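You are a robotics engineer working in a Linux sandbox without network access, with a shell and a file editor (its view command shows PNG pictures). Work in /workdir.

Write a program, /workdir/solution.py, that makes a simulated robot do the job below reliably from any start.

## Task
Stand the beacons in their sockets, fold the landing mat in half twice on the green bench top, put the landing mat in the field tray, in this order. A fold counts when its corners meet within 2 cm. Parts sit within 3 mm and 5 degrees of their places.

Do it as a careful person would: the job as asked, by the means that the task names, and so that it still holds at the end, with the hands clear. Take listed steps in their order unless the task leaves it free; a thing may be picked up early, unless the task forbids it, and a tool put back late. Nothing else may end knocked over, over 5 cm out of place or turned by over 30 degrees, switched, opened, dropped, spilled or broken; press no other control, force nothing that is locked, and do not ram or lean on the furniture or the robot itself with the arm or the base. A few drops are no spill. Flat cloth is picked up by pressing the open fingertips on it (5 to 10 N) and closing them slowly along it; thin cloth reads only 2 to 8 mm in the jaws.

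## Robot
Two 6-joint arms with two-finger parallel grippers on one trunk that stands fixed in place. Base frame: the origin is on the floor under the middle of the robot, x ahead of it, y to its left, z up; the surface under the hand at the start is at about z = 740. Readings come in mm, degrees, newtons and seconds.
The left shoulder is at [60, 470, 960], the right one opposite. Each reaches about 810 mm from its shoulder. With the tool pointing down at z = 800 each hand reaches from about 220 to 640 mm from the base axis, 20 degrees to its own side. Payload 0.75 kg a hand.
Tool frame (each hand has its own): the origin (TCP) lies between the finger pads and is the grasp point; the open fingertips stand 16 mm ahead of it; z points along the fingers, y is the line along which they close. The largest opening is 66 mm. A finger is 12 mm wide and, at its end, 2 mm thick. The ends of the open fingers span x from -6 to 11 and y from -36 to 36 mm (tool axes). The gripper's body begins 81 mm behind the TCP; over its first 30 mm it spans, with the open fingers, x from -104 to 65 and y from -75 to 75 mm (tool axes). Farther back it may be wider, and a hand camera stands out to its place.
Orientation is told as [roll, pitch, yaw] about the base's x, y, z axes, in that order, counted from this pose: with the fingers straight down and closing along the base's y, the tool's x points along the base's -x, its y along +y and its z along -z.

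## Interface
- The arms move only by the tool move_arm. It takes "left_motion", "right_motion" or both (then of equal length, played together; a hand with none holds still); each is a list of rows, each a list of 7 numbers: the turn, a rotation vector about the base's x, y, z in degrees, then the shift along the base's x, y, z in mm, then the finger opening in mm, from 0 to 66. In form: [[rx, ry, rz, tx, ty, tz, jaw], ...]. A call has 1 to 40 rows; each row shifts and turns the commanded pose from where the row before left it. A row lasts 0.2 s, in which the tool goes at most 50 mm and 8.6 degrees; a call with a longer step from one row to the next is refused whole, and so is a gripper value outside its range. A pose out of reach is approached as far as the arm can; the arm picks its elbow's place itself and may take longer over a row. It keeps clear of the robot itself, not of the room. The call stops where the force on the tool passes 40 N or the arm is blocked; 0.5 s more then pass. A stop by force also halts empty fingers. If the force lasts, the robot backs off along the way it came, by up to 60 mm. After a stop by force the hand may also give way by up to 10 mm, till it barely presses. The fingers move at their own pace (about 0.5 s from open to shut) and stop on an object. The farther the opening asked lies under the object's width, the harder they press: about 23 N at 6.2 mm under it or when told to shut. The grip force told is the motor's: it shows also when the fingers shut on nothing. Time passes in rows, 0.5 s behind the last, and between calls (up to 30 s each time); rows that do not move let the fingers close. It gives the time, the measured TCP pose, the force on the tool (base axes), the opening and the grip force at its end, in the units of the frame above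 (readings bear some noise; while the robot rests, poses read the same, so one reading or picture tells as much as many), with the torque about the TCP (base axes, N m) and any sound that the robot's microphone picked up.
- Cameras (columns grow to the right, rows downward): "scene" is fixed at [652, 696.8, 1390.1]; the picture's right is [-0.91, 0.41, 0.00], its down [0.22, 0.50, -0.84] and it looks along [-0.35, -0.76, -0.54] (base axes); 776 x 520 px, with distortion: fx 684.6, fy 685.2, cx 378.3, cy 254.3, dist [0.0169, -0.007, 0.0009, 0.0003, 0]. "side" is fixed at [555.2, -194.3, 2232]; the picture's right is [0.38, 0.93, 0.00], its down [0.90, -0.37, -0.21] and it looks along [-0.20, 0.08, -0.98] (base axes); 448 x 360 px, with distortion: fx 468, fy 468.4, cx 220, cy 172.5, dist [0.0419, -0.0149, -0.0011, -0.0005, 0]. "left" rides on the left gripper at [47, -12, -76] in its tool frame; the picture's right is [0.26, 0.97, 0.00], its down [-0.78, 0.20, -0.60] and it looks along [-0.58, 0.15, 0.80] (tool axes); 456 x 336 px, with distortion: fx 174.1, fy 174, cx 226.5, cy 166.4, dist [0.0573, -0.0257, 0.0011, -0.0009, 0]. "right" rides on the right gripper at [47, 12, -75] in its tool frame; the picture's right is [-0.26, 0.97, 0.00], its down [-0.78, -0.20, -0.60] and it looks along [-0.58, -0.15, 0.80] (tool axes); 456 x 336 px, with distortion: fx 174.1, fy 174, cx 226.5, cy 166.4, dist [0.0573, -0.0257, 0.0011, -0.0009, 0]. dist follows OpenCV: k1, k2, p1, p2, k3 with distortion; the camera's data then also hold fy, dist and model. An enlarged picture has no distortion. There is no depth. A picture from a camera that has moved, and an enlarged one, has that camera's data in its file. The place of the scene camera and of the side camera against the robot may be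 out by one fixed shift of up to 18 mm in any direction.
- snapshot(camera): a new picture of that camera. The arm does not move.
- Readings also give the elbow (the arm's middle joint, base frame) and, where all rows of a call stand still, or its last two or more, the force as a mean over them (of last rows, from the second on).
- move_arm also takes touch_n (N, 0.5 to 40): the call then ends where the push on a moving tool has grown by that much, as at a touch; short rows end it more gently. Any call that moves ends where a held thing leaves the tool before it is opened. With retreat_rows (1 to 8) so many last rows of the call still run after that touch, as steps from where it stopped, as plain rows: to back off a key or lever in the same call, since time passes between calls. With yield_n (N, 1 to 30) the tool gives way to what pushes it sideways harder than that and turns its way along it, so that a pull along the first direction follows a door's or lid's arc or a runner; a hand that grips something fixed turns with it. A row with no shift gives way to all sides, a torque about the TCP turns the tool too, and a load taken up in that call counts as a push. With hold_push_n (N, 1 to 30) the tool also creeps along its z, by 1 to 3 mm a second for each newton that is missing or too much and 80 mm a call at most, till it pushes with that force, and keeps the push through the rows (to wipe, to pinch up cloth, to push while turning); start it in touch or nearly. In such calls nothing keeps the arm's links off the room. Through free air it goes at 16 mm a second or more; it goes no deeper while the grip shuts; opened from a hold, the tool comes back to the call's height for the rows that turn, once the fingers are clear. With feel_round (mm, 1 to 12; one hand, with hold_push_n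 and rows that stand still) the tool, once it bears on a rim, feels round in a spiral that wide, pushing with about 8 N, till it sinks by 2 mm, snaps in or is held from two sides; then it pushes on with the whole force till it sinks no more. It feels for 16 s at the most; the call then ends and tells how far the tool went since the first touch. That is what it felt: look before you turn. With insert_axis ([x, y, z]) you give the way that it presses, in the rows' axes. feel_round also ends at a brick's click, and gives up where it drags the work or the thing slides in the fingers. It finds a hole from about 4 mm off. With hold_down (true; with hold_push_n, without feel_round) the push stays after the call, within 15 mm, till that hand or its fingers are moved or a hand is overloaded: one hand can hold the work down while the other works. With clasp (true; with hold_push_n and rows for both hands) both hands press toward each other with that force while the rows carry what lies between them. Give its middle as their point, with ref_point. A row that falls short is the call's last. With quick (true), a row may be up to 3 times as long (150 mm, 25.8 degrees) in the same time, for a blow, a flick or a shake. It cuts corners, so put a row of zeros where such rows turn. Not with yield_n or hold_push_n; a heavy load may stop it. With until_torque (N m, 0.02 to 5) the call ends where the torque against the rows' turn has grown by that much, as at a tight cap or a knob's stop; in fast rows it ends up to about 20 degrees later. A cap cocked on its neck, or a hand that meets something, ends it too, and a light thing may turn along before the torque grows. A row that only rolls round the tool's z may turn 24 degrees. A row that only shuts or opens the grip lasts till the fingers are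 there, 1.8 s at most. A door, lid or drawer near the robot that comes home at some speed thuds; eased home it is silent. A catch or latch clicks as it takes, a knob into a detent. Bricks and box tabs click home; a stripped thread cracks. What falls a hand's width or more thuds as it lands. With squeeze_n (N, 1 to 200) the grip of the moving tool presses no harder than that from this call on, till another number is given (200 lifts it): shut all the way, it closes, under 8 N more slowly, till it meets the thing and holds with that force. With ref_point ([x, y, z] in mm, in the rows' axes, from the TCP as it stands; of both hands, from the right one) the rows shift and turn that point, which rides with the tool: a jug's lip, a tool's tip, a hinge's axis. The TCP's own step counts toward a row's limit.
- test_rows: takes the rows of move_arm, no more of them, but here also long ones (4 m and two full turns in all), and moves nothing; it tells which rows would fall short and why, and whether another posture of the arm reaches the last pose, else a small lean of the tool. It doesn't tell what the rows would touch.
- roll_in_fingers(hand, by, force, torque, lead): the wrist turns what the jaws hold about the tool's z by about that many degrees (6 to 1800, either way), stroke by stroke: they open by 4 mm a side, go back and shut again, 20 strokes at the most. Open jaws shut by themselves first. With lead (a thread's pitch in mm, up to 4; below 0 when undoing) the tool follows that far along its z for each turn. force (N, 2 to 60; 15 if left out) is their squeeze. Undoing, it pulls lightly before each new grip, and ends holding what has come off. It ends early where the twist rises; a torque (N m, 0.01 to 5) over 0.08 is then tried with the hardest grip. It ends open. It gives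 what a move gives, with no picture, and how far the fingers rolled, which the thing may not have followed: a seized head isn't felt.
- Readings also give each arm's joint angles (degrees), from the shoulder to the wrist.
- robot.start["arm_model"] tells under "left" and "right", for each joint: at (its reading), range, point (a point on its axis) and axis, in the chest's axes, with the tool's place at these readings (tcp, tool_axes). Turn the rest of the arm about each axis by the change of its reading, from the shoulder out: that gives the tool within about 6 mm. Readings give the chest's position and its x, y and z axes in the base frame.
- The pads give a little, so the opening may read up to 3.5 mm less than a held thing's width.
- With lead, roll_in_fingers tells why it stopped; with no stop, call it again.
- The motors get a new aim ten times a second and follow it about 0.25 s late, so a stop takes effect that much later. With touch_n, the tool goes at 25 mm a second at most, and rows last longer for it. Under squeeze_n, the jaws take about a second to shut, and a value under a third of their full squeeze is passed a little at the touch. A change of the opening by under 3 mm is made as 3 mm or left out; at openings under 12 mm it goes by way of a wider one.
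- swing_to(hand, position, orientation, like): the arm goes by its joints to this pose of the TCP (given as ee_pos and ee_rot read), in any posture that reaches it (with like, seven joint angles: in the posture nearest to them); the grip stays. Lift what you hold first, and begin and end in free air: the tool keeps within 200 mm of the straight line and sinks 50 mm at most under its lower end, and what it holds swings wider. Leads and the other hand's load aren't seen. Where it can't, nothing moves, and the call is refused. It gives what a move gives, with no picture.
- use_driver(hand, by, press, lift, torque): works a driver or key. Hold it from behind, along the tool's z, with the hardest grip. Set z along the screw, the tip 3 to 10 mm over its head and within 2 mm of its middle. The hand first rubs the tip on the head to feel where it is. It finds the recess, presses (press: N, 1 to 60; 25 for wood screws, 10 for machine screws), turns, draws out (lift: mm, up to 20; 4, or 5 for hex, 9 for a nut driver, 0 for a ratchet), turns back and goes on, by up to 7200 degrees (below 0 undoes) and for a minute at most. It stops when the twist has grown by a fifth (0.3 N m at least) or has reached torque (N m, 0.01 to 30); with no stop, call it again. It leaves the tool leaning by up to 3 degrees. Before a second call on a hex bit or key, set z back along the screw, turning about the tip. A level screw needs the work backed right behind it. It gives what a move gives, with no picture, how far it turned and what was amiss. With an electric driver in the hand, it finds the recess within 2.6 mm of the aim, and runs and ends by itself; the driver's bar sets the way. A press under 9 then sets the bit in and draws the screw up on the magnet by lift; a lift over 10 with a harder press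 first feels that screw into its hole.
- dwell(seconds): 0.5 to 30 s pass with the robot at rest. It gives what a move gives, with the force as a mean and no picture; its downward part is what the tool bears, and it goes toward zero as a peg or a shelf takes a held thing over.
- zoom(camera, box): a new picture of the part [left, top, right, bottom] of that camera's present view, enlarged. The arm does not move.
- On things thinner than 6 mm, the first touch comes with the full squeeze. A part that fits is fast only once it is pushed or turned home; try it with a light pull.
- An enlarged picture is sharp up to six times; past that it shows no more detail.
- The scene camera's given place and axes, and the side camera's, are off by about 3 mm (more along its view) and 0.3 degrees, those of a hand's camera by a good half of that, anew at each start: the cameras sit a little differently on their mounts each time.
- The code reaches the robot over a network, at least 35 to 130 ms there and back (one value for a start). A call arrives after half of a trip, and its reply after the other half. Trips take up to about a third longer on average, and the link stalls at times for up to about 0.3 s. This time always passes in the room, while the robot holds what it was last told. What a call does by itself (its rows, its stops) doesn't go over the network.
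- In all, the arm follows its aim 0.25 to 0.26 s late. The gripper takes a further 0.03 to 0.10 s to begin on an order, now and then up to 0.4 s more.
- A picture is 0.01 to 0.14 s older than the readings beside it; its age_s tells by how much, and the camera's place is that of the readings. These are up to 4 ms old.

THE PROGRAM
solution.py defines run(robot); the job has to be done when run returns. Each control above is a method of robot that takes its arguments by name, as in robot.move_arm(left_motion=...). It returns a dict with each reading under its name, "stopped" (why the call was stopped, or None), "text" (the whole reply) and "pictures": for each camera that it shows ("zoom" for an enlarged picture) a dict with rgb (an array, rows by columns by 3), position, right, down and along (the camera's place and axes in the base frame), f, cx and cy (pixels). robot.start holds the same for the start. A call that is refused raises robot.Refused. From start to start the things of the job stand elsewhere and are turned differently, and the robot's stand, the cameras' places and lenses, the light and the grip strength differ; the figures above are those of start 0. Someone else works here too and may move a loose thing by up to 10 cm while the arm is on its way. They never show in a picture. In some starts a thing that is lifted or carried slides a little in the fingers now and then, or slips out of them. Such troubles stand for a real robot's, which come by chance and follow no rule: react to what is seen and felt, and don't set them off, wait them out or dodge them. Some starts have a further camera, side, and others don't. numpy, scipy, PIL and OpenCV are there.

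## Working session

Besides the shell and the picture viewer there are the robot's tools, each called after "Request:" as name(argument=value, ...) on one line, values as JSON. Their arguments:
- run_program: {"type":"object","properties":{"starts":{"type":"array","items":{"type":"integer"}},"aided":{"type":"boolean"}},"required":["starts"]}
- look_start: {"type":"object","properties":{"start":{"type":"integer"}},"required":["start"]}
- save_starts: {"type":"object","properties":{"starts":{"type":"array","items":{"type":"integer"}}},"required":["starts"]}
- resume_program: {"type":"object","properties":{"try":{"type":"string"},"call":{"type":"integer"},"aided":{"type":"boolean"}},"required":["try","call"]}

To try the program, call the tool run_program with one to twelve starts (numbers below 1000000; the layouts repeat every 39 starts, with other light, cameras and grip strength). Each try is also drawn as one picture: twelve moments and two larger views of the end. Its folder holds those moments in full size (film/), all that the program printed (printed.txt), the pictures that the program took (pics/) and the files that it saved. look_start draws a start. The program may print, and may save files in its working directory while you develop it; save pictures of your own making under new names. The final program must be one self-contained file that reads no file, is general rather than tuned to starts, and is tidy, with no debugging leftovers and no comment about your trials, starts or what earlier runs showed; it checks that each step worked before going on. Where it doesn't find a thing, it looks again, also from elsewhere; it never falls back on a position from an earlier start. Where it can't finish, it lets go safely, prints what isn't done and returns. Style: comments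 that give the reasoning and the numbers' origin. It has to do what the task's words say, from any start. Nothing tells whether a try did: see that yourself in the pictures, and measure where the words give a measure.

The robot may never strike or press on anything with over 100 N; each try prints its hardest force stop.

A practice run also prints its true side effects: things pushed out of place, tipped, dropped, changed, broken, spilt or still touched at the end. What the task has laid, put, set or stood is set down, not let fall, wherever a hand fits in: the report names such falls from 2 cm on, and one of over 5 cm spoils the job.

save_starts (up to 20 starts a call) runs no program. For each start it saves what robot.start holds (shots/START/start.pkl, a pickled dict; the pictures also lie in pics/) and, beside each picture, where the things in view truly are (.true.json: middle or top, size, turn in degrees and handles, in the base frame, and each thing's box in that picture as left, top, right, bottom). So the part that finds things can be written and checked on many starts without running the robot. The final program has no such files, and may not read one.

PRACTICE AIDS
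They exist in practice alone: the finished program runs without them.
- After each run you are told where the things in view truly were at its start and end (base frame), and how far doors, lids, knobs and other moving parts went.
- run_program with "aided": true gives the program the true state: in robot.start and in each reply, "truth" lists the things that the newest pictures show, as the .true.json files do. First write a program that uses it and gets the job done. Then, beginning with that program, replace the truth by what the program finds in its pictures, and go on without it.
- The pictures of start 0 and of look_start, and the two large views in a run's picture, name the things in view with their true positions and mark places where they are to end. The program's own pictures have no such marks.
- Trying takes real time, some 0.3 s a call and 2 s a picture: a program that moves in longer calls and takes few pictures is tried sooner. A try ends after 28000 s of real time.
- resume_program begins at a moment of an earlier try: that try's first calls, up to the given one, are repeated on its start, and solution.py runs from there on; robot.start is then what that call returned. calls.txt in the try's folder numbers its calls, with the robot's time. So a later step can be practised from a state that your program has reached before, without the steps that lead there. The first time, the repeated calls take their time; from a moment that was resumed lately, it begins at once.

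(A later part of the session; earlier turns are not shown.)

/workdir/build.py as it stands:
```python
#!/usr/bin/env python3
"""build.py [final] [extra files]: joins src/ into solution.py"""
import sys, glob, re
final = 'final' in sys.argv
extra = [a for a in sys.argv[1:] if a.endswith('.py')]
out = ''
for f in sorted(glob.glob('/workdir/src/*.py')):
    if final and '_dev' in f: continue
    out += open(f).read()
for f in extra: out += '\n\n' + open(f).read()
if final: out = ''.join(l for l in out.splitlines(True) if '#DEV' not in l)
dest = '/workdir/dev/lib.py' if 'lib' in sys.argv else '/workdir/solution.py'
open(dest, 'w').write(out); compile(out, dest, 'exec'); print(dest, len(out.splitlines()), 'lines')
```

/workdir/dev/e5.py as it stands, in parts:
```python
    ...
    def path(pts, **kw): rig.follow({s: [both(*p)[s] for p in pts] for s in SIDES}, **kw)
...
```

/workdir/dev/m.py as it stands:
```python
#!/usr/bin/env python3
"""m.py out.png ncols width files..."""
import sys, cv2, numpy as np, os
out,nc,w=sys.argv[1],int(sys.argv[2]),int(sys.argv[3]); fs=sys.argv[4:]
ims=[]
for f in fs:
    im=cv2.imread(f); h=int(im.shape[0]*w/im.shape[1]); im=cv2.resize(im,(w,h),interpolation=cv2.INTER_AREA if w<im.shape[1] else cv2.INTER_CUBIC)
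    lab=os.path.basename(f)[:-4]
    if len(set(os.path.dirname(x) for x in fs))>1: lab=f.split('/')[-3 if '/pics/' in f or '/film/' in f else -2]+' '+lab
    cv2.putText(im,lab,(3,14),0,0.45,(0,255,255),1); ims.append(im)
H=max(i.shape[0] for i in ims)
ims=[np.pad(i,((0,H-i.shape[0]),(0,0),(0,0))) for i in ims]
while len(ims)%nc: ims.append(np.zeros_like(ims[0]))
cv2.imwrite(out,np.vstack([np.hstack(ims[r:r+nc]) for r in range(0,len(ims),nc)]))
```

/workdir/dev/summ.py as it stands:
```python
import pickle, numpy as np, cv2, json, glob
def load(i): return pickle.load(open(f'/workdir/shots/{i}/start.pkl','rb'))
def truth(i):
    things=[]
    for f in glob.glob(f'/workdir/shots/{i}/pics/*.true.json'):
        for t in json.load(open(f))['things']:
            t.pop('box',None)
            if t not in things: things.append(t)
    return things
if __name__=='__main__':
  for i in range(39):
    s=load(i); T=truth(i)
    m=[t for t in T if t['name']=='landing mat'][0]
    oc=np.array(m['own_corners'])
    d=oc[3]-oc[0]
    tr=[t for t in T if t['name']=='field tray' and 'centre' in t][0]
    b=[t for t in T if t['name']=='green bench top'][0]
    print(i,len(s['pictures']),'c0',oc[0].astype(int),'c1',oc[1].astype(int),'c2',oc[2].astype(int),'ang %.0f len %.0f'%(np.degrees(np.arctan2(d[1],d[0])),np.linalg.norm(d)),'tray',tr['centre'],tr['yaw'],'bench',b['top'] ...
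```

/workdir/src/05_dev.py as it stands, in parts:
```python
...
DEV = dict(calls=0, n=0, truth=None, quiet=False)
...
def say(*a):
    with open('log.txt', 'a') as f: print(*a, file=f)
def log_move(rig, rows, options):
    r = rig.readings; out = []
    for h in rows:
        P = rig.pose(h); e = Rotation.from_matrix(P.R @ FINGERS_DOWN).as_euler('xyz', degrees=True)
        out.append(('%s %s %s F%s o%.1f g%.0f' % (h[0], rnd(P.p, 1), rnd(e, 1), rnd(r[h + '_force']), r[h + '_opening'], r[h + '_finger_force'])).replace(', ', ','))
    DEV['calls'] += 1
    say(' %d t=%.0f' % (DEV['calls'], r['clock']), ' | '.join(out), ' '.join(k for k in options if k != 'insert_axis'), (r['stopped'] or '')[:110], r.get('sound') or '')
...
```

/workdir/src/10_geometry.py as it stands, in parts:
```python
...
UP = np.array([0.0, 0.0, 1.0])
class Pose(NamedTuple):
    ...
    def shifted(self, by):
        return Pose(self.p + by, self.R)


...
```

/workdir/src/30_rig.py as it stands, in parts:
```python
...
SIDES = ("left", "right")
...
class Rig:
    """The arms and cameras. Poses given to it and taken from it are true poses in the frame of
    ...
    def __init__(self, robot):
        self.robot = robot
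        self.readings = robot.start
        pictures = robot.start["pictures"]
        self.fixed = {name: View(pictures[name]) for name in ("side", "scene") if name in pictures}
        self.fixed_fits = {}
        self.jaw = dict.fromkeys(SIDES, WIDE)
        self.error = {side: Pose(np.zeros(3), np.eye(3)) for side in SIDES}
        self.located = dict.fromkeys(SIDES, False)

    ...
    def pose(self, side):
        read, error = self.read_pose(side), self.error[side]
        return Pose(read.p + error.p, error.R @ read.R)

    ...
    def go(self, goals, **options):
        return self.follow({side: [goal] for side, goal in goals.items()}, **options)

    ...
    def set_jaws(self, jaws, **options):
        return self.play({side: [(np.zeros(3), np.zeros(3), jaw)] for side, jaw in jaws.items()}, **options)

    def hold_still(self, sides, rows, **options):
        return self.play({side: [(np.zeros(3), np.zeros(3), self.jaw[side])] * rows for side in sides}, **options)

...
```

```bash
cd /workdir; sed -n '/^mat/,$p' runs/011_start6/log.txt | cut -c1-170; sed -n '/^mat/,$p' runs/011_start12/log.txt | grep -v fit | cut -c1-170; dev/m.py view/a.png 5 380 $(ls runs/011_start6/pics/*.png | tail -25)
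```

```text
mat [[591, 116], [550, 343], [202, 277], [266, -55]] area 0.82 True
grasp left [232, 257, 741] -34 0 -20
grasp right [280, -22, 741] 67 0 0
 90 t=99 l [233.4,258.4,846.8] [0.8,20.4,-34.1] F[-4,5,1] o48.0 g0 | r [278.0,-33.3,849.3] [-0.9,-0.2,66.3] F[-4,-8,0] o47.7 g0   
  fit d53 left [1.3,-2.6,0.8] [-7,4,3] sd[0.2,0.3,0.2,1,1,1] 195/249
  fit d54 right [0.4,0.3,0.8] [-2,0,2] sd[0.2,0.3,0.4,1,1,2] 219/288
 93 t=100 l [234.5,253.3,789.5] [0.0,19.9,-34.6] F[-4,4,3] o48.0 g0 | r [277.6,-22.9,790.4] [-0.4,0.4,66.9] F[-4,-8,2] o47.7 g0   
 94 t=101 l [235.9,253.6,772.4] [-0.1,20.1,-34.3] F[-4,4,4] o48.0 g0 | r [279.8,-19.9,774.0] [0.1,0.2,66.5] F[-4,-7,2] o47.7 g0   
  TRUE mat [[208, 274, 740], [274, -57, 751], [534, 176, 741], [562, 339, 740]] top 774.0 open 0.82
  fit d55 left [0.2,0.1,-0.1] [-1,0,0] sd[1.3,1.2,0.7,1,1,2] 44/68
  TRUE mat [[208, 274, 740], [275, -57, 750], [534, 176, 741], [562, 339, 740]] top 773.0 open 0.82
  fit d56 right [-0.3,0.0,0.0] [-1,0,1] sd[0.3,0.3,0.5,1,2,1] 122/237
 97 t=102 l [237.9,254.0,766.1] [0.1,20.0,-34.0] F[-4,4,4] o48.0 g0 | r [283.6,-19.0,768.4] [0.1,-0.7,66.6] F[0,3,2] o47.7 g0   
 98 t=103 r [282.8,-21.0,766.2] [0.1,-0.5,66.6] F[1,2,2] o47.7 g0   
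 99 t=104 r [280.3,-22.4,765.2] [0.2,-0.0,66.6] F[1,1,2] o47.7 g0   
 100 t=105 l [238.6,253.6,765.8] [-0.1,19.8,-34.3] F[-1,2,1] o48.0 g0   
 101 t=107 l [238.7,253.4,761.5] [-0.0,19.8,-34.1] F[-4,4,8] o48.0 g0 | r [280.3,-22.1,760.7] [0.1,-0.2,66.4] F[-4,-9,10] o47.7 g0 hold_push_n hold_down  
  TRUE mat [[208, 274, 740], [274, -57, 740], [510, 171, 741], [561, 340, 740]] top 782.0 open 0.84
  fit d57 left [0.2,-0.1,0.0] [0,0,0] sd[1.3,1.3,0.8,1,1,2] 41/62
   level left 0.17 [2.0, -0.3, 5.7]
  TRUE mat [[208, 274, 740], [274, -57, 740], [510, 171, 741], [562, 340, 740]] top 782.0 open 0.84
  fit d58 right [0.1,-0.0,-0.0] [-1,0,0] sd[0.2,0.2,0.5,1,2,1] 117/239
   level right 0.05 [-0.6, -0.2, 3.5]
 104 t=115 l [239.1,252.5,761.6] [-0.0,19.6,-34.0] F[-1,2,13] o2.2 g6 | r [280.0,-21.9,760.5] [-0.1,-0.3,66.4] F[0,-1,10] o1.6 g32 hold_push_n  
 105 t=116 l [239.1,252.4,761.6] [-0.0,19.6,-34.0] F[0,3,14] o2.2 g7 | r [280.0,-21.9,760.5] [-0.1,-0.3,66.4] F[0,-1,9] o1.6 g30   
  TRUE mat [[216, 253, 760], [293, -35, 745], [514, 155, 741], [543, 342, 740]] top 778.0 open 0.76
 108 t=118 l [235.2,255.8,779.1] [0.1,21.2,-33.9] F[4,-4,-11] o1.9 g5 | r [275.8,-29.3,767.2] [0.1,2.1,66.4] F[3,7,-8] o1.6 g31   
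  TRUE mat [[214, 252, 778], [292, -47, 745], [510, 150, 743], [539, 340, 741]] top 785.0 open 0.74
  TRUE mat [[214, 252, 780], [292, -46, 748], [511, 150, 741], [538, 339, 740]] top 784.0 open 0.74
 111 t=119 l [275.9,252.2,914.7] [0.0,21.4,-33.9] F[0,0,-6] o1.9 g5 | r [313.6,-24.4,901.2] [0.3,2.8,66.4] F[0,0,-4] o1.6 g31   
 112 t=121 l [302.6,154.5,1130.7] [0.7,-0.8,-46.1] F[-6,8,-6] o1.9 g5 | r [307.0,-107.5,1126.3] [-0.6,-0.4,45.6] F[0,0,-4] o1.6 g31   
  TRUE mat [[284, 152, 1110], [321, -126, 1103], [401, -115, 819], [357, 190, 826]] top 1119.0 open 0.15
  TRUE mat [[284, 152, 1110], [321, -126, 1103], [406, -120, 821], [359, 191, 826]] top 1119.0 open 0.15
 115 t=123 l [263.1,166.1,1102.0] [0.4,1.3,-45.3] F[6,-7,5] o1.9 g5 | r [262.2,-131.0,1118.5] [-0.1,-0.6,44.6] F[6,8,5] o1.6 g31   
  TRUE mat [[246, 162, 1083], [274, -148, 1088], [376, -136, 819], [332, 167, 791]] top 1109.0 open 0.14
  TRUE mat [[246, 162, 1083], [274, -148, 1089], [372, -136, 819], [326, 167, 790]] top 1109.0 open 0.13
 118 t=127 l [492.7,174.5,889.5] [-0.6,-1.1,-45.2] F[-10,5,-1] o1.9 g5 | r [490.7,-134.3,888.7] [0.6,-1.2,45.1] F[-12,-5,-2] o1.6 g31   
  TRUE mat [[480, 170, 870], [496, -139, 863], [389, -121, 740], [319, 161, 750]] top 878.0 open 0.47
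  TRUE mat [[480, 170, 870], [496, -139, 865], [389, -121, 740], [319, 163, 749]] top 878.0 open 0.47
 121 t=130 l [324.9,171.9,828.9] [0.3,0.4,-44.8] F[4,-5,-1] o1.9 g5 | r [324.0,-135.3,825.5] [-0.3,1.1,44.8] F[5,6,-2] o1.6 g31   
  TRUE mat [[311, 168, 810], [329, -141, 802], [389, -122, 740], [319, 167, 745]] top 815.0 open 0.33
  fit d59 left_BAD [0.0,0.0,0.0] [0,0,0] sd[1.5,1.5,1.5,4,4,4] 0/7
  TRUE mat [[311, 168, 809], [330, -141, 801], [389, -122, 740], [319, 167, 745]] top 815.0 open 0.33
  fit d60 right_BAD [0.0,0.0,0.0] [0,0,0] sd[1.5,1.5,1.5,4,4,4] 0/11
  TRUE mat [[311, 168, 809], [329, -142, 801], [389, -122, 740], [320, 167, 745]] top 815.0 open 0.33
mat [[431, -112], [454, 163], [356, 186], [325, -153]] area 0.26 False
 126 t=132 l [306.9,169.3,808.7] [0.3,-1.1,-45.1] F[1,-1,3] o1.9 g5 | r [306.9,-129.4,808.5] [-0.2,-0.9,45.3] F[2,2,1] o1.6 g31   
  TRUE mat [[293, 166, 786], [313, -134, 784], [389, -122, 741], [322, 181, 745]] top 799.0 open 0.34
  fit d62 left_BAD [-0.9,0.2,-0.4] [-1,0,1] sd[0.5,1.2,1.1,3,4,3] 9/15
  TRUE mat [[292, 166, 786], [312, -134, 784], [389, -122, 740], [321, 180, 747]] top 799.0 open 0.34
  fit d63 right_BAD [-0.0,-0.2,-0.1] [0,0,0] sd[0.3,0.4,1.4,3,4,3] 0/15
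 129 t=134 l [286.5,169.4,760.9] [-0.0,0.0,-44.9] F[-2,2,4] o1.9 g6 | r [287.3,-129.1,769.0] [0.2,-0.7,44.7] F[0,1,2] o1.6 g31   
  TRUE mat [[272, 166, 740], [288, -136, 747], [387, -123, 740], [315, 180, 740]] top 777.0 open 0.36
  fit d64 left_BAD [0.0,0.0,0.0] [0,0,0] sd[1.5,1.5,1.5,4,4,4] 0/1
  TRUE mat [[272, 167, 740], [287, -136, 746], [387, -123, 740], [315, 180, 740]] top 777.0 open 0.36
  fit d65 right_BAD [0.0,0.0,0.0] [0,0,0] sd[1.5,1.5,1.5,4,4,4] 0/6
 132 t=135 l [285.7,170.0,761.1] [-0.0,0.2,-44.8] F[1,-2,1] o29.8 g0 | r [286.3,-129.5,767.4] [0.2,-0.4,44.7] F[-1,-2,2] o29.4 g0   
 133 t=136 l [281.1,176.0,828.2] [-0.1,2.0,-45.0] F[0,0,-5] o29.8 g0 | r [285.0,-132.0,828.3] [-0.3,1.6,44.8] F[0,0,-4] o29.4 g0   
  TRUE mat [[275, 169, 748], [288, -133, 743], [385, -122, 740], [315, 182, 740]] top 775.0 open 0.37
  fit d66 left_BAD [0.1,0.4,-0.2] [-1,0,0] sd[1.4,1.1,0.9,3,4,3] 16/34
  fit d67 right_BAD [0.1,-0.0,0.2] [1,0,-1] sd[1.1,1.1,1.0,3,4,3] 16/40
 136 t=140 l [266.8,589.5,1057.0] [-2.1,-2.9,-0.1] F[0,-1,-6] o29.8 g0 | r [262.2,-595.4,1062.8] [1.5,-1.0,0.3] F[0,0,-4] o29.4 g0   
mat [[410, -106], [449, 178], [268, 178], [282, -134]] area 0.34 True
mat [[551, 36], [557, 267], [195, 269], [192, -74]] area 0.83 True
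grasp left [216, 240, 741] -54 20 -30
grasp right [213, -44, 741] 55 -30 -30
 98 t=120 l [222.3,240.4,847.2] [0.6,29.6,-33.8] F[-5,5,0] o47.9 g0 | r [222.0,-47.0,842.3] [-4.0,30.3,23.1] F[-5,-9,0] o47.9 g0   
 101 t=121 l [218.0,236.2,792.6] [0.1,30.7,-34.1] F[-3,4,3] o47.9 g0 | r [220.7,-36.9,791.6] [0.5,29.9,25.5] F[3,2,2] o47.9 g0   
 102 t=122 l [221.6,233.3,769.9] [-0.2,30.0,-34.7] F[-3,5,4] o47.9 g0 | r [219.4,-38.8,772.0] [0.3,30.1,25.2] F[2,2,2] o47.9 g0   
 105 t=123 l [223.6,233.8,763.3] [-0.0,30.1,-34.4] F[-4,5,4] o47.9 g0 | r [217.8,-40.5,765.4] [0.2,30.1,25.7] F[3,4,5] o47.9 g0   
 106 t=124 l [223.9,233.7,763.0] [-0.0,30.0,-34.3] F[-1,1,2] o47.9 g0 | r [218.0,-40.4,765.2] [0.4,30.1,25.8] F[5,10,11] o47.9 g0   
 107 t=124 l [224.3,234.5,762.7] [-0.0,30.0,-34.3] F[2,-3,1] o47.9 g0 | r [218.2,-40.5,765.3] [0.4,30.1,25.8] F[-3,-3,8] o47.9 g1   
 108 t=125 l [222.7,237.0,762.2] [0.2,30.3,-34.1] F[4,-5,0] o47.9 g0 | r [219.1,-41.1,765.4] [0.2,30.1,25.4] F[-3,0,7] o47.9 g1   
 109 t=128 l [222.9,236.8,762.0] [0.4,30.2,-33.6] F[1,1,12] o47.9 g0 | r [219.3,-41.0,765.3] [0.2,30.1,25.4] F[-4,-3,11] o47.9 g0 hold_push_n hold_down  
  TRUE mat [[200, 257, 740], [205, -84, 745], [500, 99, 741], [559, 261, 740]] top 774.0 open 0.83
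   level left 0.33 [0.5, -1.1, 8.3]
   level right 0.25 [-0.7, 1.1, 11.5]
 112 t=136 l [222.8,233.2,763.0] [0.2,29.6,-33.8] F[1,0,11] o2.8 g7 | r [220.4,-38.9,765.9] [-0.0,29.4,24.8] F[-3,-1,10] o0.0 g26 hold_push_n  
 113 t=137 l [222.8,233.1,763.0] [0.2,29.6,-33.8] F[0,-1,11] o2.8 g7 | r [220.4,-38.9,765.9] [-0.0,29.4,24.8] F[-2,0,11] o0.0 g26   
  TRUE mat [[201, 253, 752], [199, -89, 749], [494, 89, 741], [536, 266, 740]] top 771.0 open 0.75
 116 t=138 l [220.9,235.2,791.6] [0.6,30.5,-33.7] F[3,-5,-6] o1.8 g4 | r [220.9,-48.3,779.5] [-2.5,30.9,23.8] F[3,8,-5] o0.0 g26   
  TRUE mat [[196, 251, 782], [190, -66, 743], [495, 89, 741], [537, 267, 740]] top 784.0 open 0.75
```

View /workdir/view/a.png

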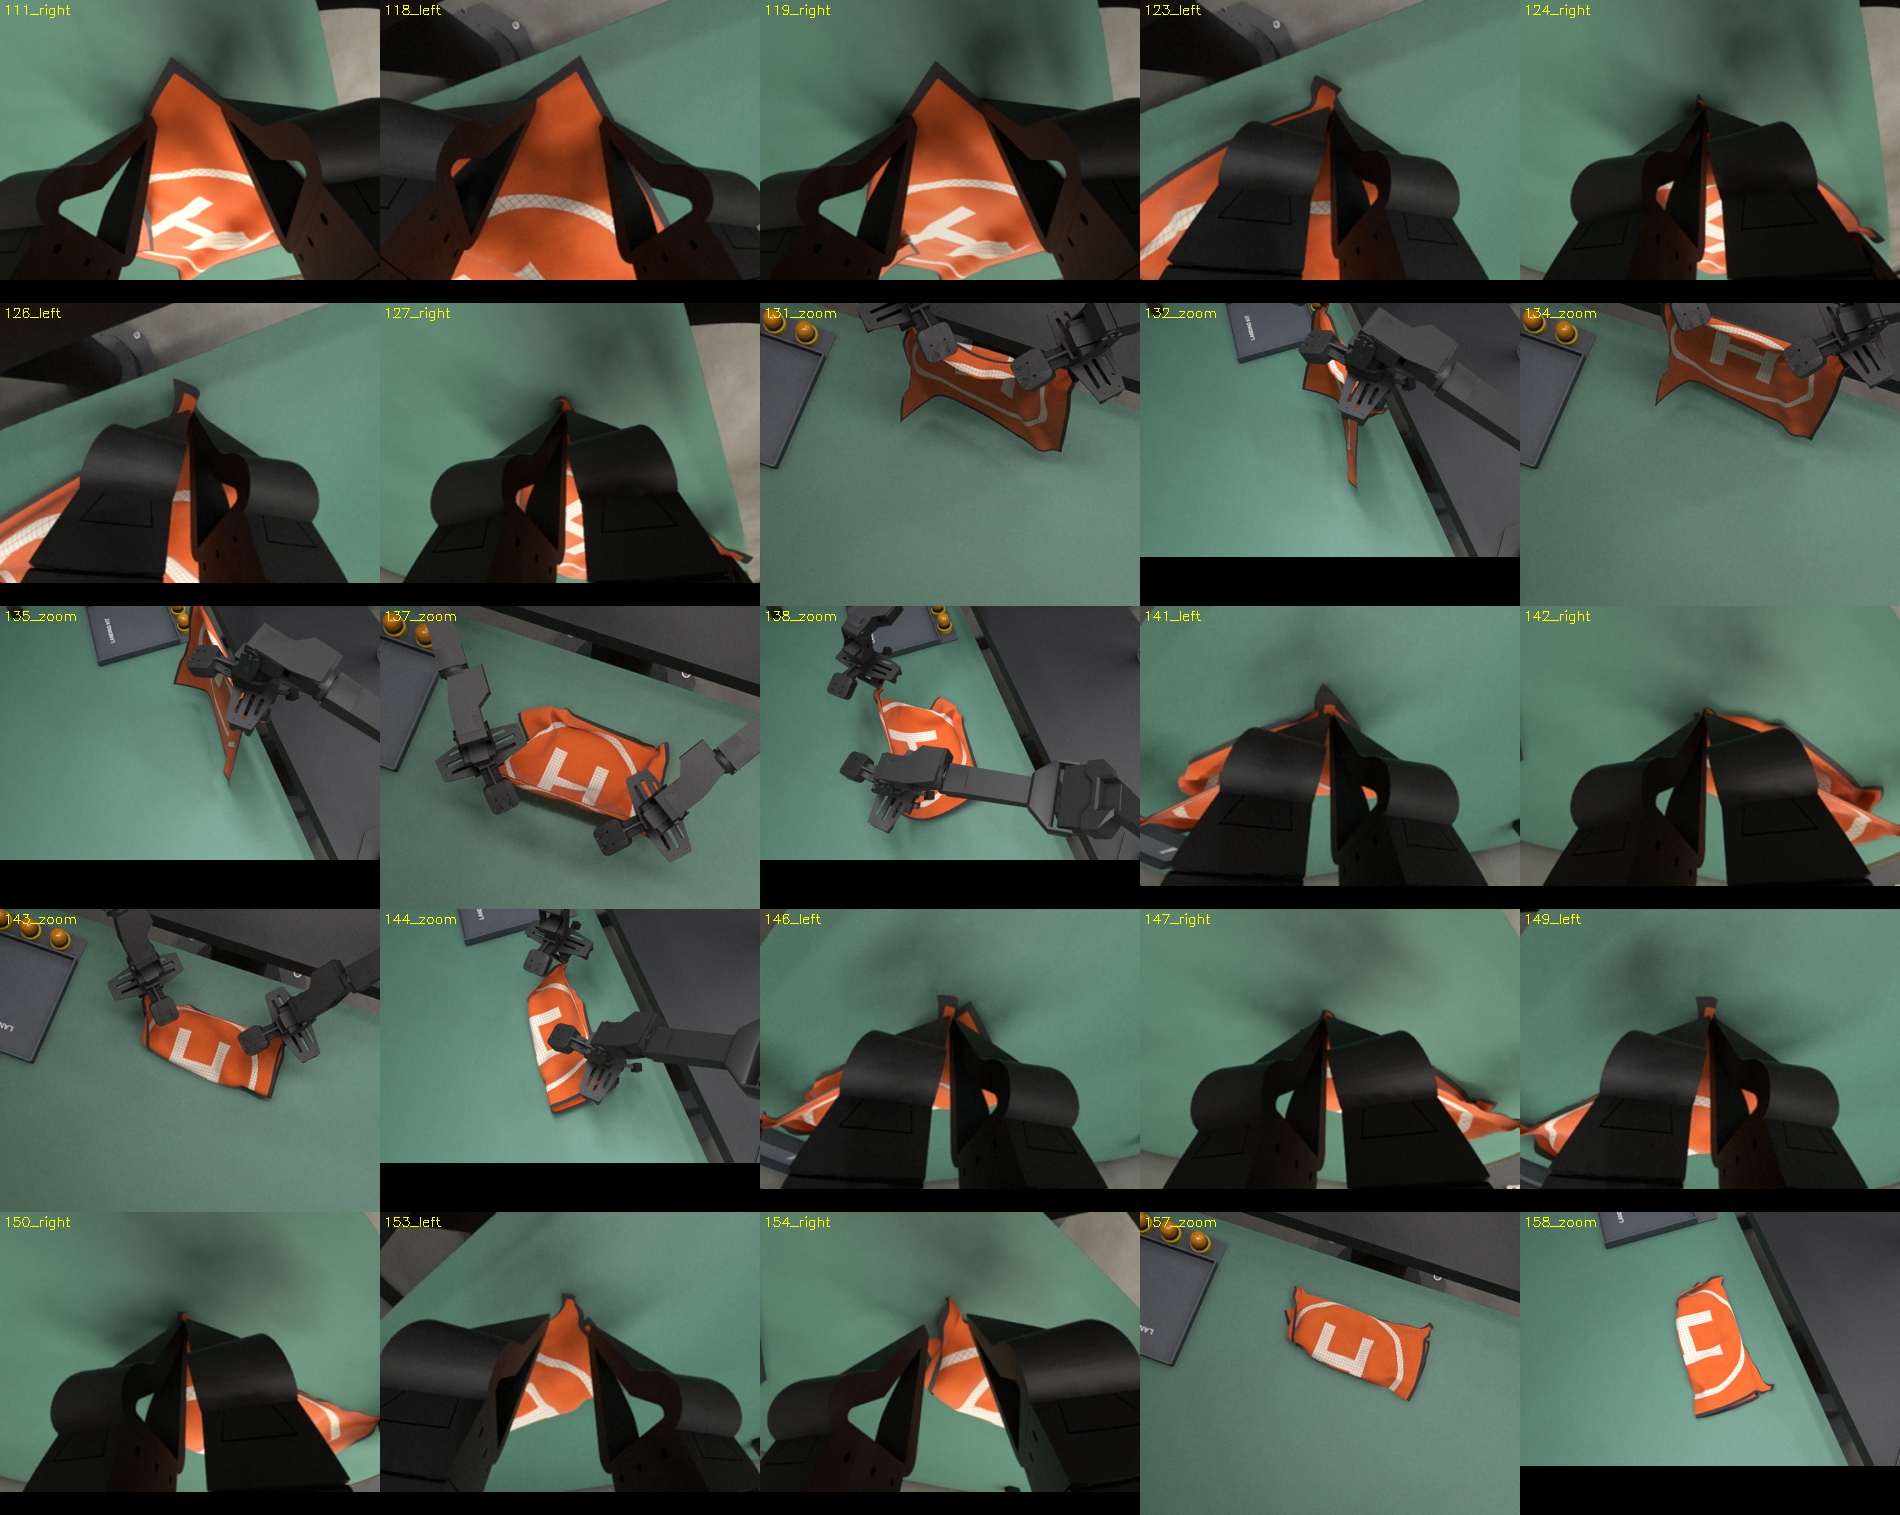

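```bash
cd /workdir; ls runs/011_start6/film; dev/m.py view/a.png 3 640 runs/011_start6/pics/13[12458]_zoom.png runs/011_start6/pics/137_zoom.png runs/011_start6/pics/15[78]_zoom.png runs/011_start6/film/11*
```

```text
00_0s.png
01_10s.png
02_23s.png
03_34s.png
04_46s.png
05_61s.png
06_72s.png
07_85s.png
08_99s.png
09_115s.png
10_130s.png
11_140s.png
```

View /workdir/view/a.png

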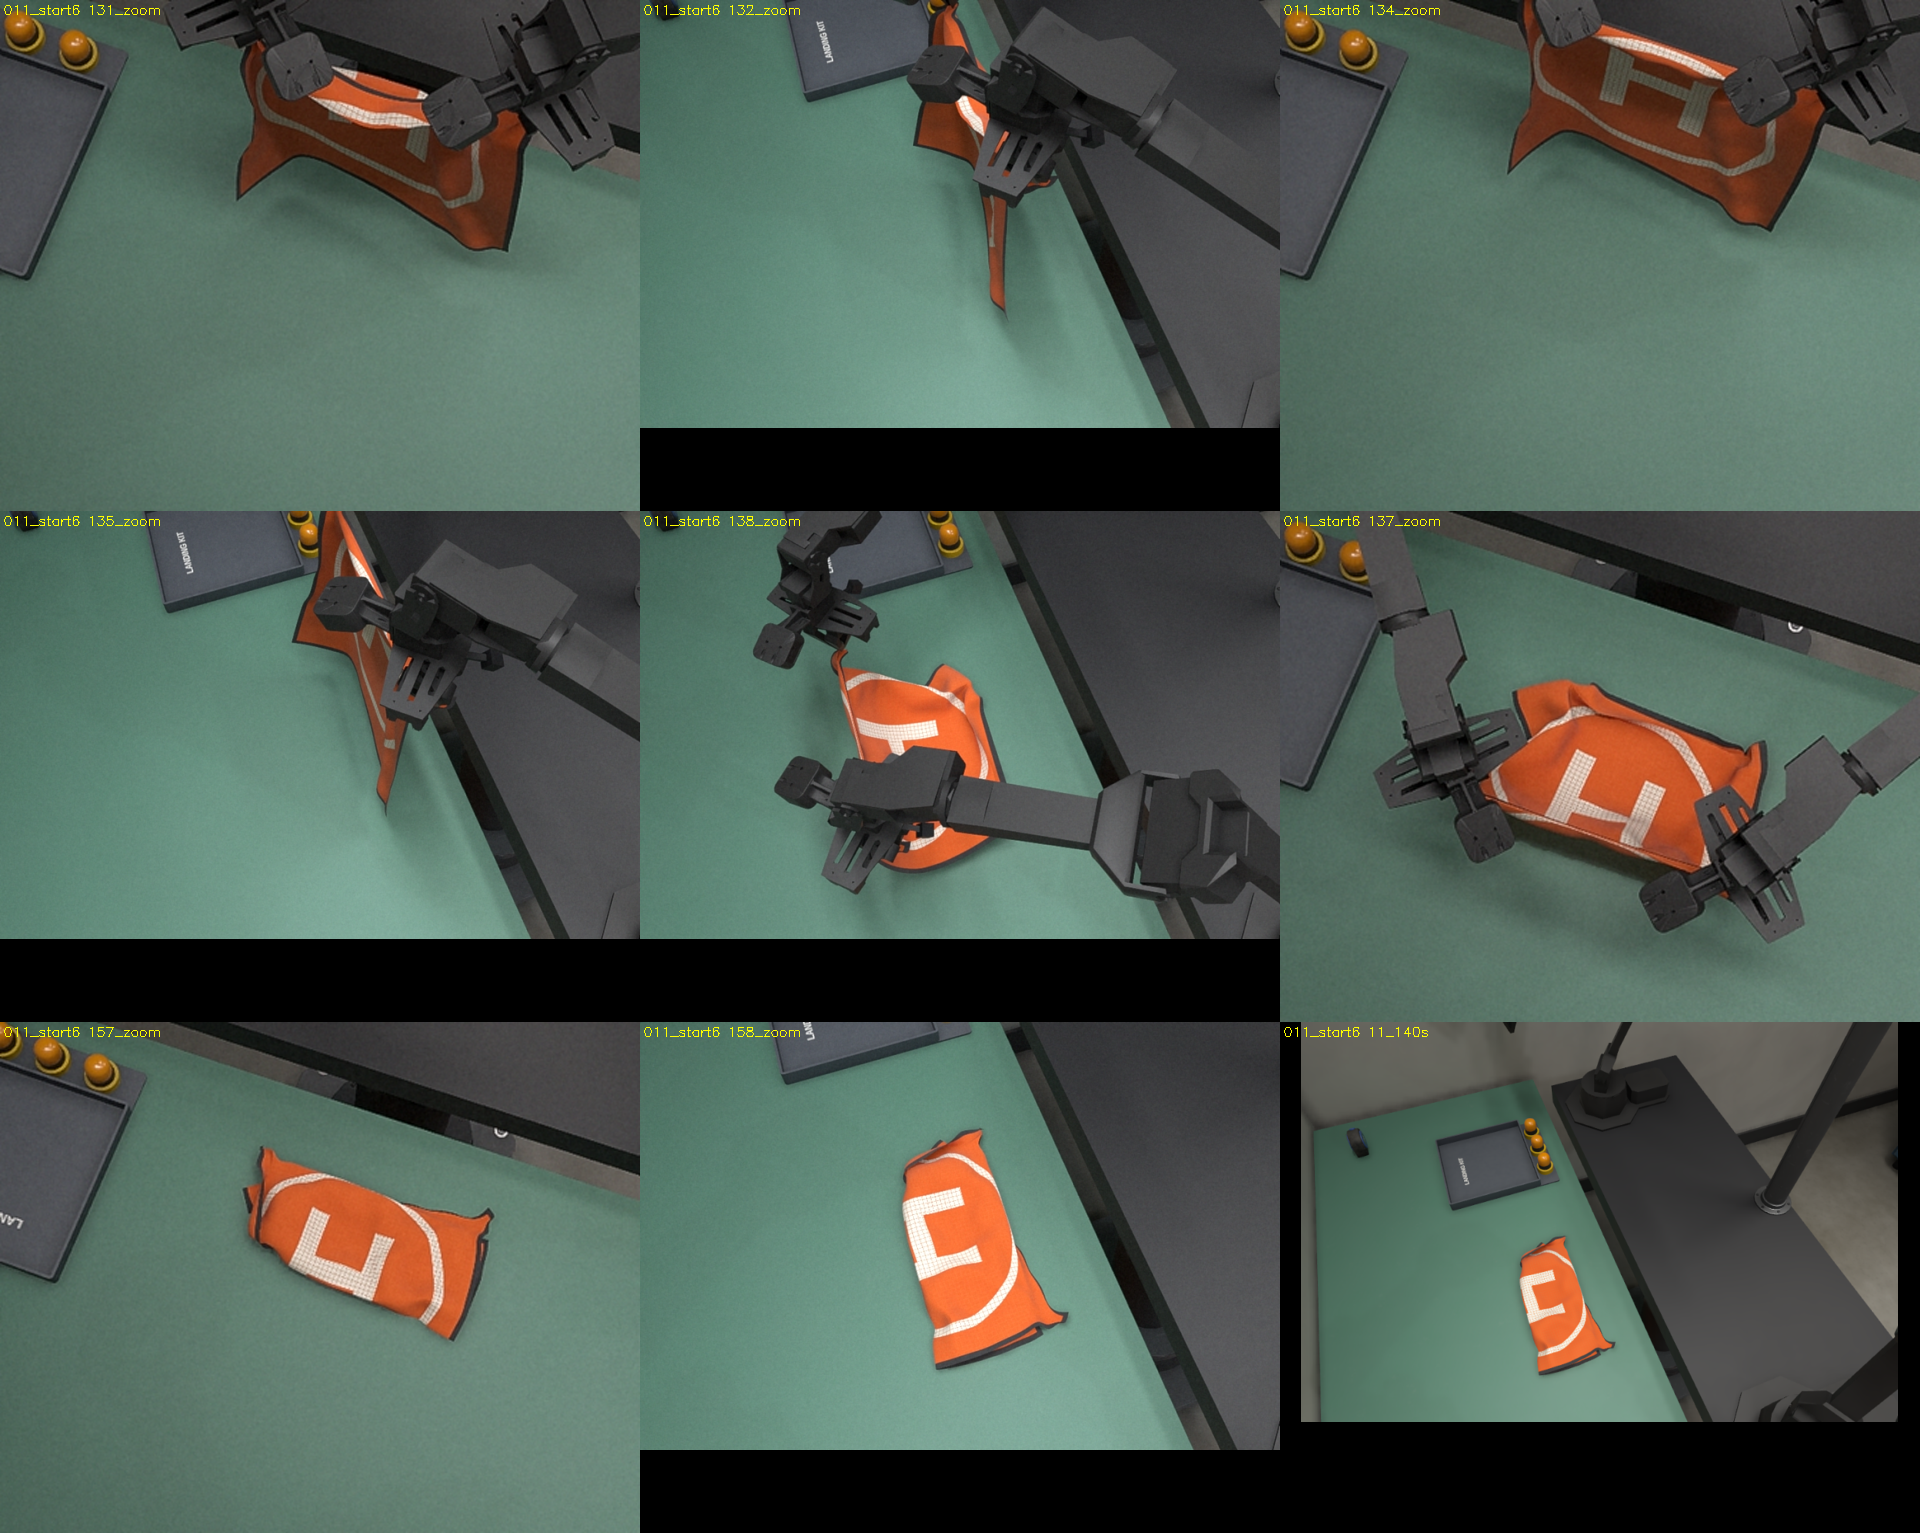

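```bash
cd /workdir; tail -14 runs/011_start0/calls.txt; tail -42 runs/011_start6/calls.txt | head -16
cat > dev/e6.py <<'E'
def run(robot):
    rig = Rig(robot); Z = np.zeros(3); rig.jaw = dict.fromkeys(SIDES, 0)
    say(list(robot.start.keys()))
    rig.set_jaws(dict.fromkeys(SIDES, 0))
    rig.readings = robot.dwell(seconds=1.5); log_move(rig, SIDES, {})
    rig.set_jaws(dict(left=0), squeeze_n=20)
    rig.set_jaws(dict(right=0), squeeze_n=200)
    rig.hold_still(SIDES, 2)
    rig.set_jaws(dict(right=3))
    rig.set_jaws(dict(right=0))
    rig.set_jaws(dict(left=0), squeeze_n=60)
    rig.go({s: rig.pose(s).shifted(60 * UP) for s in SIDES}, step=15.0)
    say(rig.readings['text'])
    print(open('log.txt').read()[:2500])
E
python3 - <<'E'
s=open('/workdir/src/30_rig.py').read()
s=s.replace('''        pictures = robot.start["pictures"]
''','''        pictures = robot.start["pictures"]
        if "scene" not in pictures: pictures = {n: robot.snapshot(camera=n)["pictures"][n] for n in ("side", "scene")}  #DEV
        if "clock" not in robot.start: self.readings = robot.dwell(seconds=0.5)  #DEV
''')
open('/workdir/src/30_rig.py','w').write(s)
E
./build.py dev/e6.py
```

```text
96 122.6 s snapshot
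97 122.8 s snapshot
98 123.7 s move_arm
99 124.5 s move_arm
100 126.6 s move_arm
101 126.7 s snapshot
102 126.9 s snapshot
103 135.4 s move_arm
104 136.1 s move_arm
105 136.2 s snapshot
106 136.2 s snapshot
107 137.5 s move_arm
108 137.5 s snapshot
109 137.6 s snapshot
97 102.4 s move_arm
98 103.2 s move_arm
99 104.0 s move_arm
100 104.7 s move_arm
101 106.9 s move_arm
102 107.0 s snapshot
103 107.1 s snapshot
104 115.3 s move_arm
105 116.1 s move_arm
106 116.2 s snapshot
107 116.3 s snapshot
108 117.5 s move_arm
109 117.5 s snapshot
110 117.6 s snapshot
111 119.2 s move_arm
112 121.4 s move_arm
/workdir/solution.py 948 lines
```

Request:
resume_program(try="011_start0", call=103, aided=true)

```text
start 0: the program ran to its end; ended at 145 s after 11 calls; force stops 0; side effects: landing mat is still touched; picture: runs/012_start0/film.png
truly, at the start (base frame, mm): landing beacon middle [463.0, -194.0, 769.0], turned 178.0 degrees; landing beacon middle [345.0, -174.0, 769.0], turned -137.0 degrees; landing beacon middle [533.0, -145.0, 769.0], turned -57.0 degrees; landing mat middle [437.0, 200.0, 746.0], its own corners [[235.0, 317.0, 740.0], [302.0, -12.0, 751.0], [563.0, 222.0, 741.0], [589.0, 385.0, 740.0]], 82% lying open; green bench top top [548.0, -120.0, 740.0], turned -90.0 degrees; field tray top [426.0, -445.0, 744.0], turned -90.0 degrees; field tray middle [399.0, -445.0, 754.0], turned -90.0 degrees
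truly, at the end (base frame, mm): landing beacon middle [284.0, -449.0, 773.0], turned 176.0 degrees; landing beacon middle [284.0, -520.0, 773.0], turned -135.0 degrees; landing beacon middle [283.0, -376.0, 773.0], turned -56.0 degrees; landing mat middle [421.0, 183.0, 746.0], its own corners [[228.0, 292.0, 740.0], [303.0, -3.0, 740.0], [544.0, 198.0, 741.0], [564.0, 382.0, 740.0]], 78% lying open; green bench top top [548.0, -120.0, 740.0], turned -90.0 degrees; field tray top [436.0, -448.0, 744.0], turned -90.0 degrees
['stopped', 'text', 'clock', 'left_ee_pos', 'left_ee_rot', 'left_force', 'left_mean force', 'left_torque', 'left_opening', 'left_finger_force', 'left_joint angles', 'left_elbow', 'right_ee_pos', 'right_ee_rot', 'right_force', 'right_mean force', 'right_torque', 'right_opening', 'right_finger_force', 'right_joint angles', 'right_elbow', "left joints allow a turn about the tool's z of", "right joints allow a turn about the tool's z of", 'chest position', 'chest axes', 'truth', 'pictures', 'arm_model']
 1 t=136 l [267.6,298.2,757.5] [-1.7,-1.2,-29.4] F[2,2,13] o1.8 g3 | r [323.0,19.8,752.4] [-3.4,1.0,68.2] F[-2,-3,12] o2.0 g4   
 2 t=138 l [267.6,298.2,757.5] [-1.7,-1.2,-29.4] F[2,1,12] o1.8 g2 | r [323.0,19.8,752.4] [-3.4,1.0,68.2] F[-2,-3,11] o2.0 g4   
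 3 t=139 l [267.4,298.2,757.5] [-1.8,-1.2,-29.4] F[-2,3,9] o0.0 g18 squeeze_n  
 4 t=140 r [322.9,19.8,752.4] [-3.4,1.0,68.2] F[-2,-3,12] o2.0 g4 squeeze_n  
 5 t=141 l [267.5,298.1,757.5] [-1.8,-1.1,-29.4] F[-1,3,8] o0.0 g18 | r [322.9,19.8,752.4] [-3.4,1.0,68.2] F[-2,-3,12] o2.0 g3   
 6 t=142 r [322.9,19.8,752.4] [-3.4,1.0,68.2] F[-3,-5,11] o2.2 g0   
 7 t=143 r [323.0,19.8,752.5] [-3.4,1.0,68.2] F[-3,-2,11] o1.6 g24   
 8 t=144 l [267.5,298.0,757.5] [-1.8,-1.1,-29.4] F[-1,3,9] o0.0 g18 squeeze_n  
 9 t=145 l [263.0,301.7,779.5] [-1.5,0.4,-29.2] F[-1,1,4] o0.0 g18 | r [319.8,12.7,755.7] [-3.2,3.2,68.3] F[0,0,2] o1.6 g22  stopped in row 4 (left hand): the held thing left the tool; the commanded pose is now the measured one 
clock: 145.0
left_ee_pos: [263.0, 301.7, 779.5]
left_ee_rot: [-1.5, 0.4, -29.2]
left_force: [-0.7, 1.4, 4.4]
left_torque: [0.1, 0.18, 0.01]
left_opening: 0.0
left_finger_force: 18.0
left_joint angles: [38.5, 11.7, 0.0, 139.4, 3.1, 29.2, 6.5]
left_elbow: [153.0, 396.1, 1242.0]
right_ee_pos: [319.8, 12.7, 755.7]
right_ee_rot: [-3.2, 3.2, 68.3]
right_force: [-0.1, 0.0, 2.3]
right_torque: [-0.26, 0.06, -0.02]
right_opening: 1.6
right_finger_force: 22.3
right_joint angles: [63.0, 56.7, 0.0, 56.9, -3.7, 69.4, -4.0]
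right_elbow: [188.9, -218.2, 1075.2]
left joints allow a turn about the tool's z of: [180.0, -170.0]
right joints allow a turn about the tool's z of: [180.0, -170.0]
chest position: [0.1, -0.2, 959.9]
chest axes: [[1.0, 0.0, 0.0], [0.0, 1.0, 0.0], [0.0, 0.0, 1.0]]
stopped in row 4 (left hand): the held thing left the tool; the commanded pose is now the measured one
```

```bash
cd /workdir; ls runs | tail -2
```

```text
011_start6
012_start0
```

```bash
cd /workdir; dev/m.py view/a.png 4 456 $(ls runs/011_start0/pics/*.png | tail -8) $(ls runs/011_start12/pics/*.png | tail -8)
```

```text
(no output)
```

View /workdir/view/a.png

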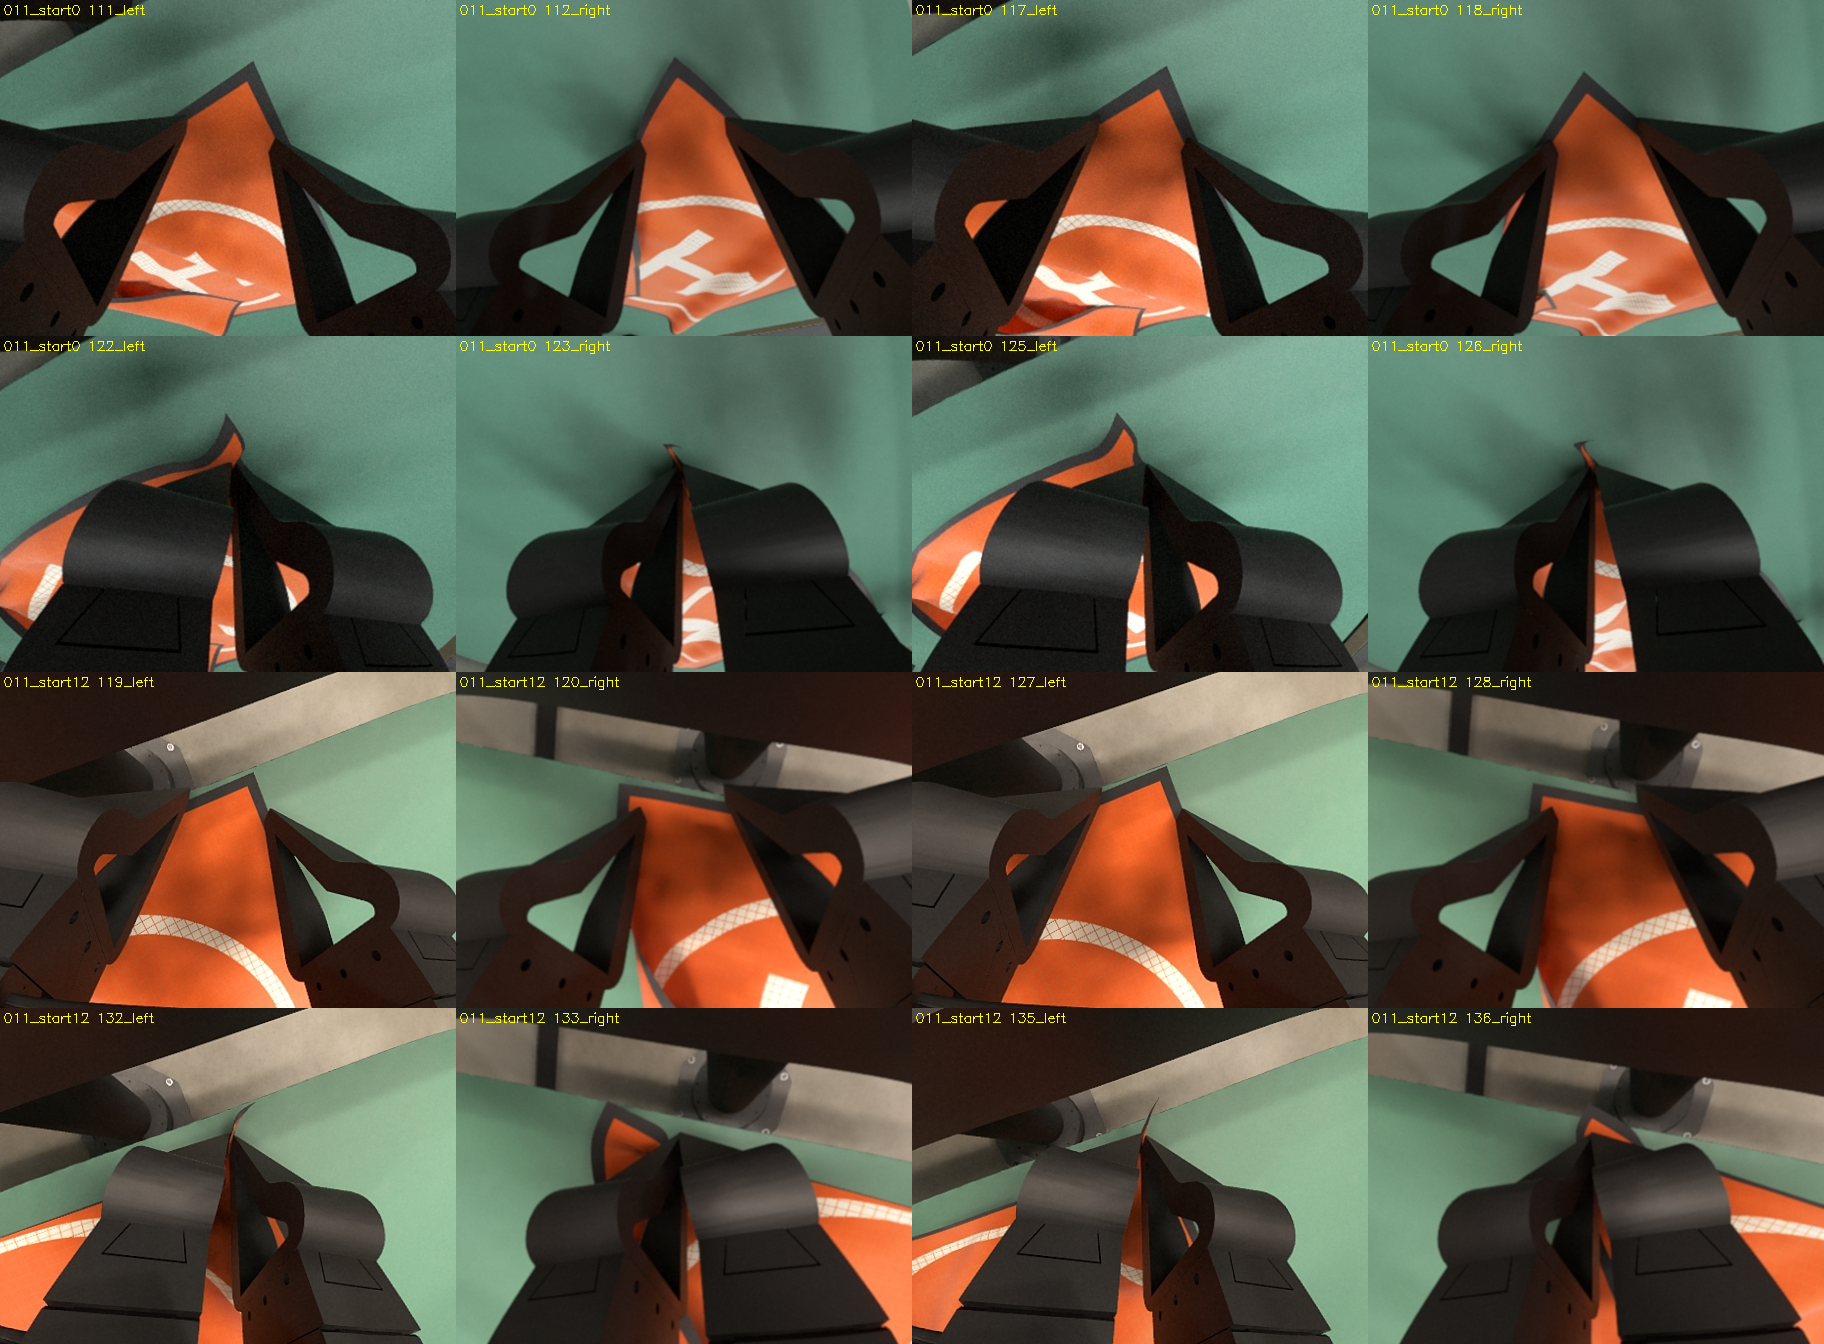

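```bash
cd /workdir; python3 - <<'E'
import sys; sys.path.insert(0,'dev')
from summ import *
for i in range(39):
    T=truth(i); B=np.unique(np.array([t['centre'][:2] for t in T if t['name']=='landing beacon']),axis=0)
    oc=np.array([t for t in T if t['name']=='landing mat'][0]['own_corners']).astype(int)
    if B[:,1].max()<-140: print(i,B[:,1].max(),oc[0,:2],oc[1,:2])
E
```

```text
0 -145.0 [235 317] [302 -12]
2 -159.0 [263 219] [ 279 -117]
4 -201.0 [242 228] [ 289 -107]
5 -181.0 [283 242] [300 -95]
11 -154.0 [281 293] [266 -44]
12 -183.0 [201 255] [204 -82]
13 -151.0 [211 231] [354 -75]
14 -157.0 [307 235] [ 281 -102]
18 -185.0 [315 384] [204  67]
19 -166.0 [282 221] [ 333 -113]
20 -218.0 [311 267] [294 -69]
21 -182.0 [257 369] [239  32]
28 -182.0 [202 240] [329 -72]
31 -142.0 [259 214] [394 -94]
34 -155.0 [344 340] [253  15]
36 -230.0 [222 293] [227 -44]
```

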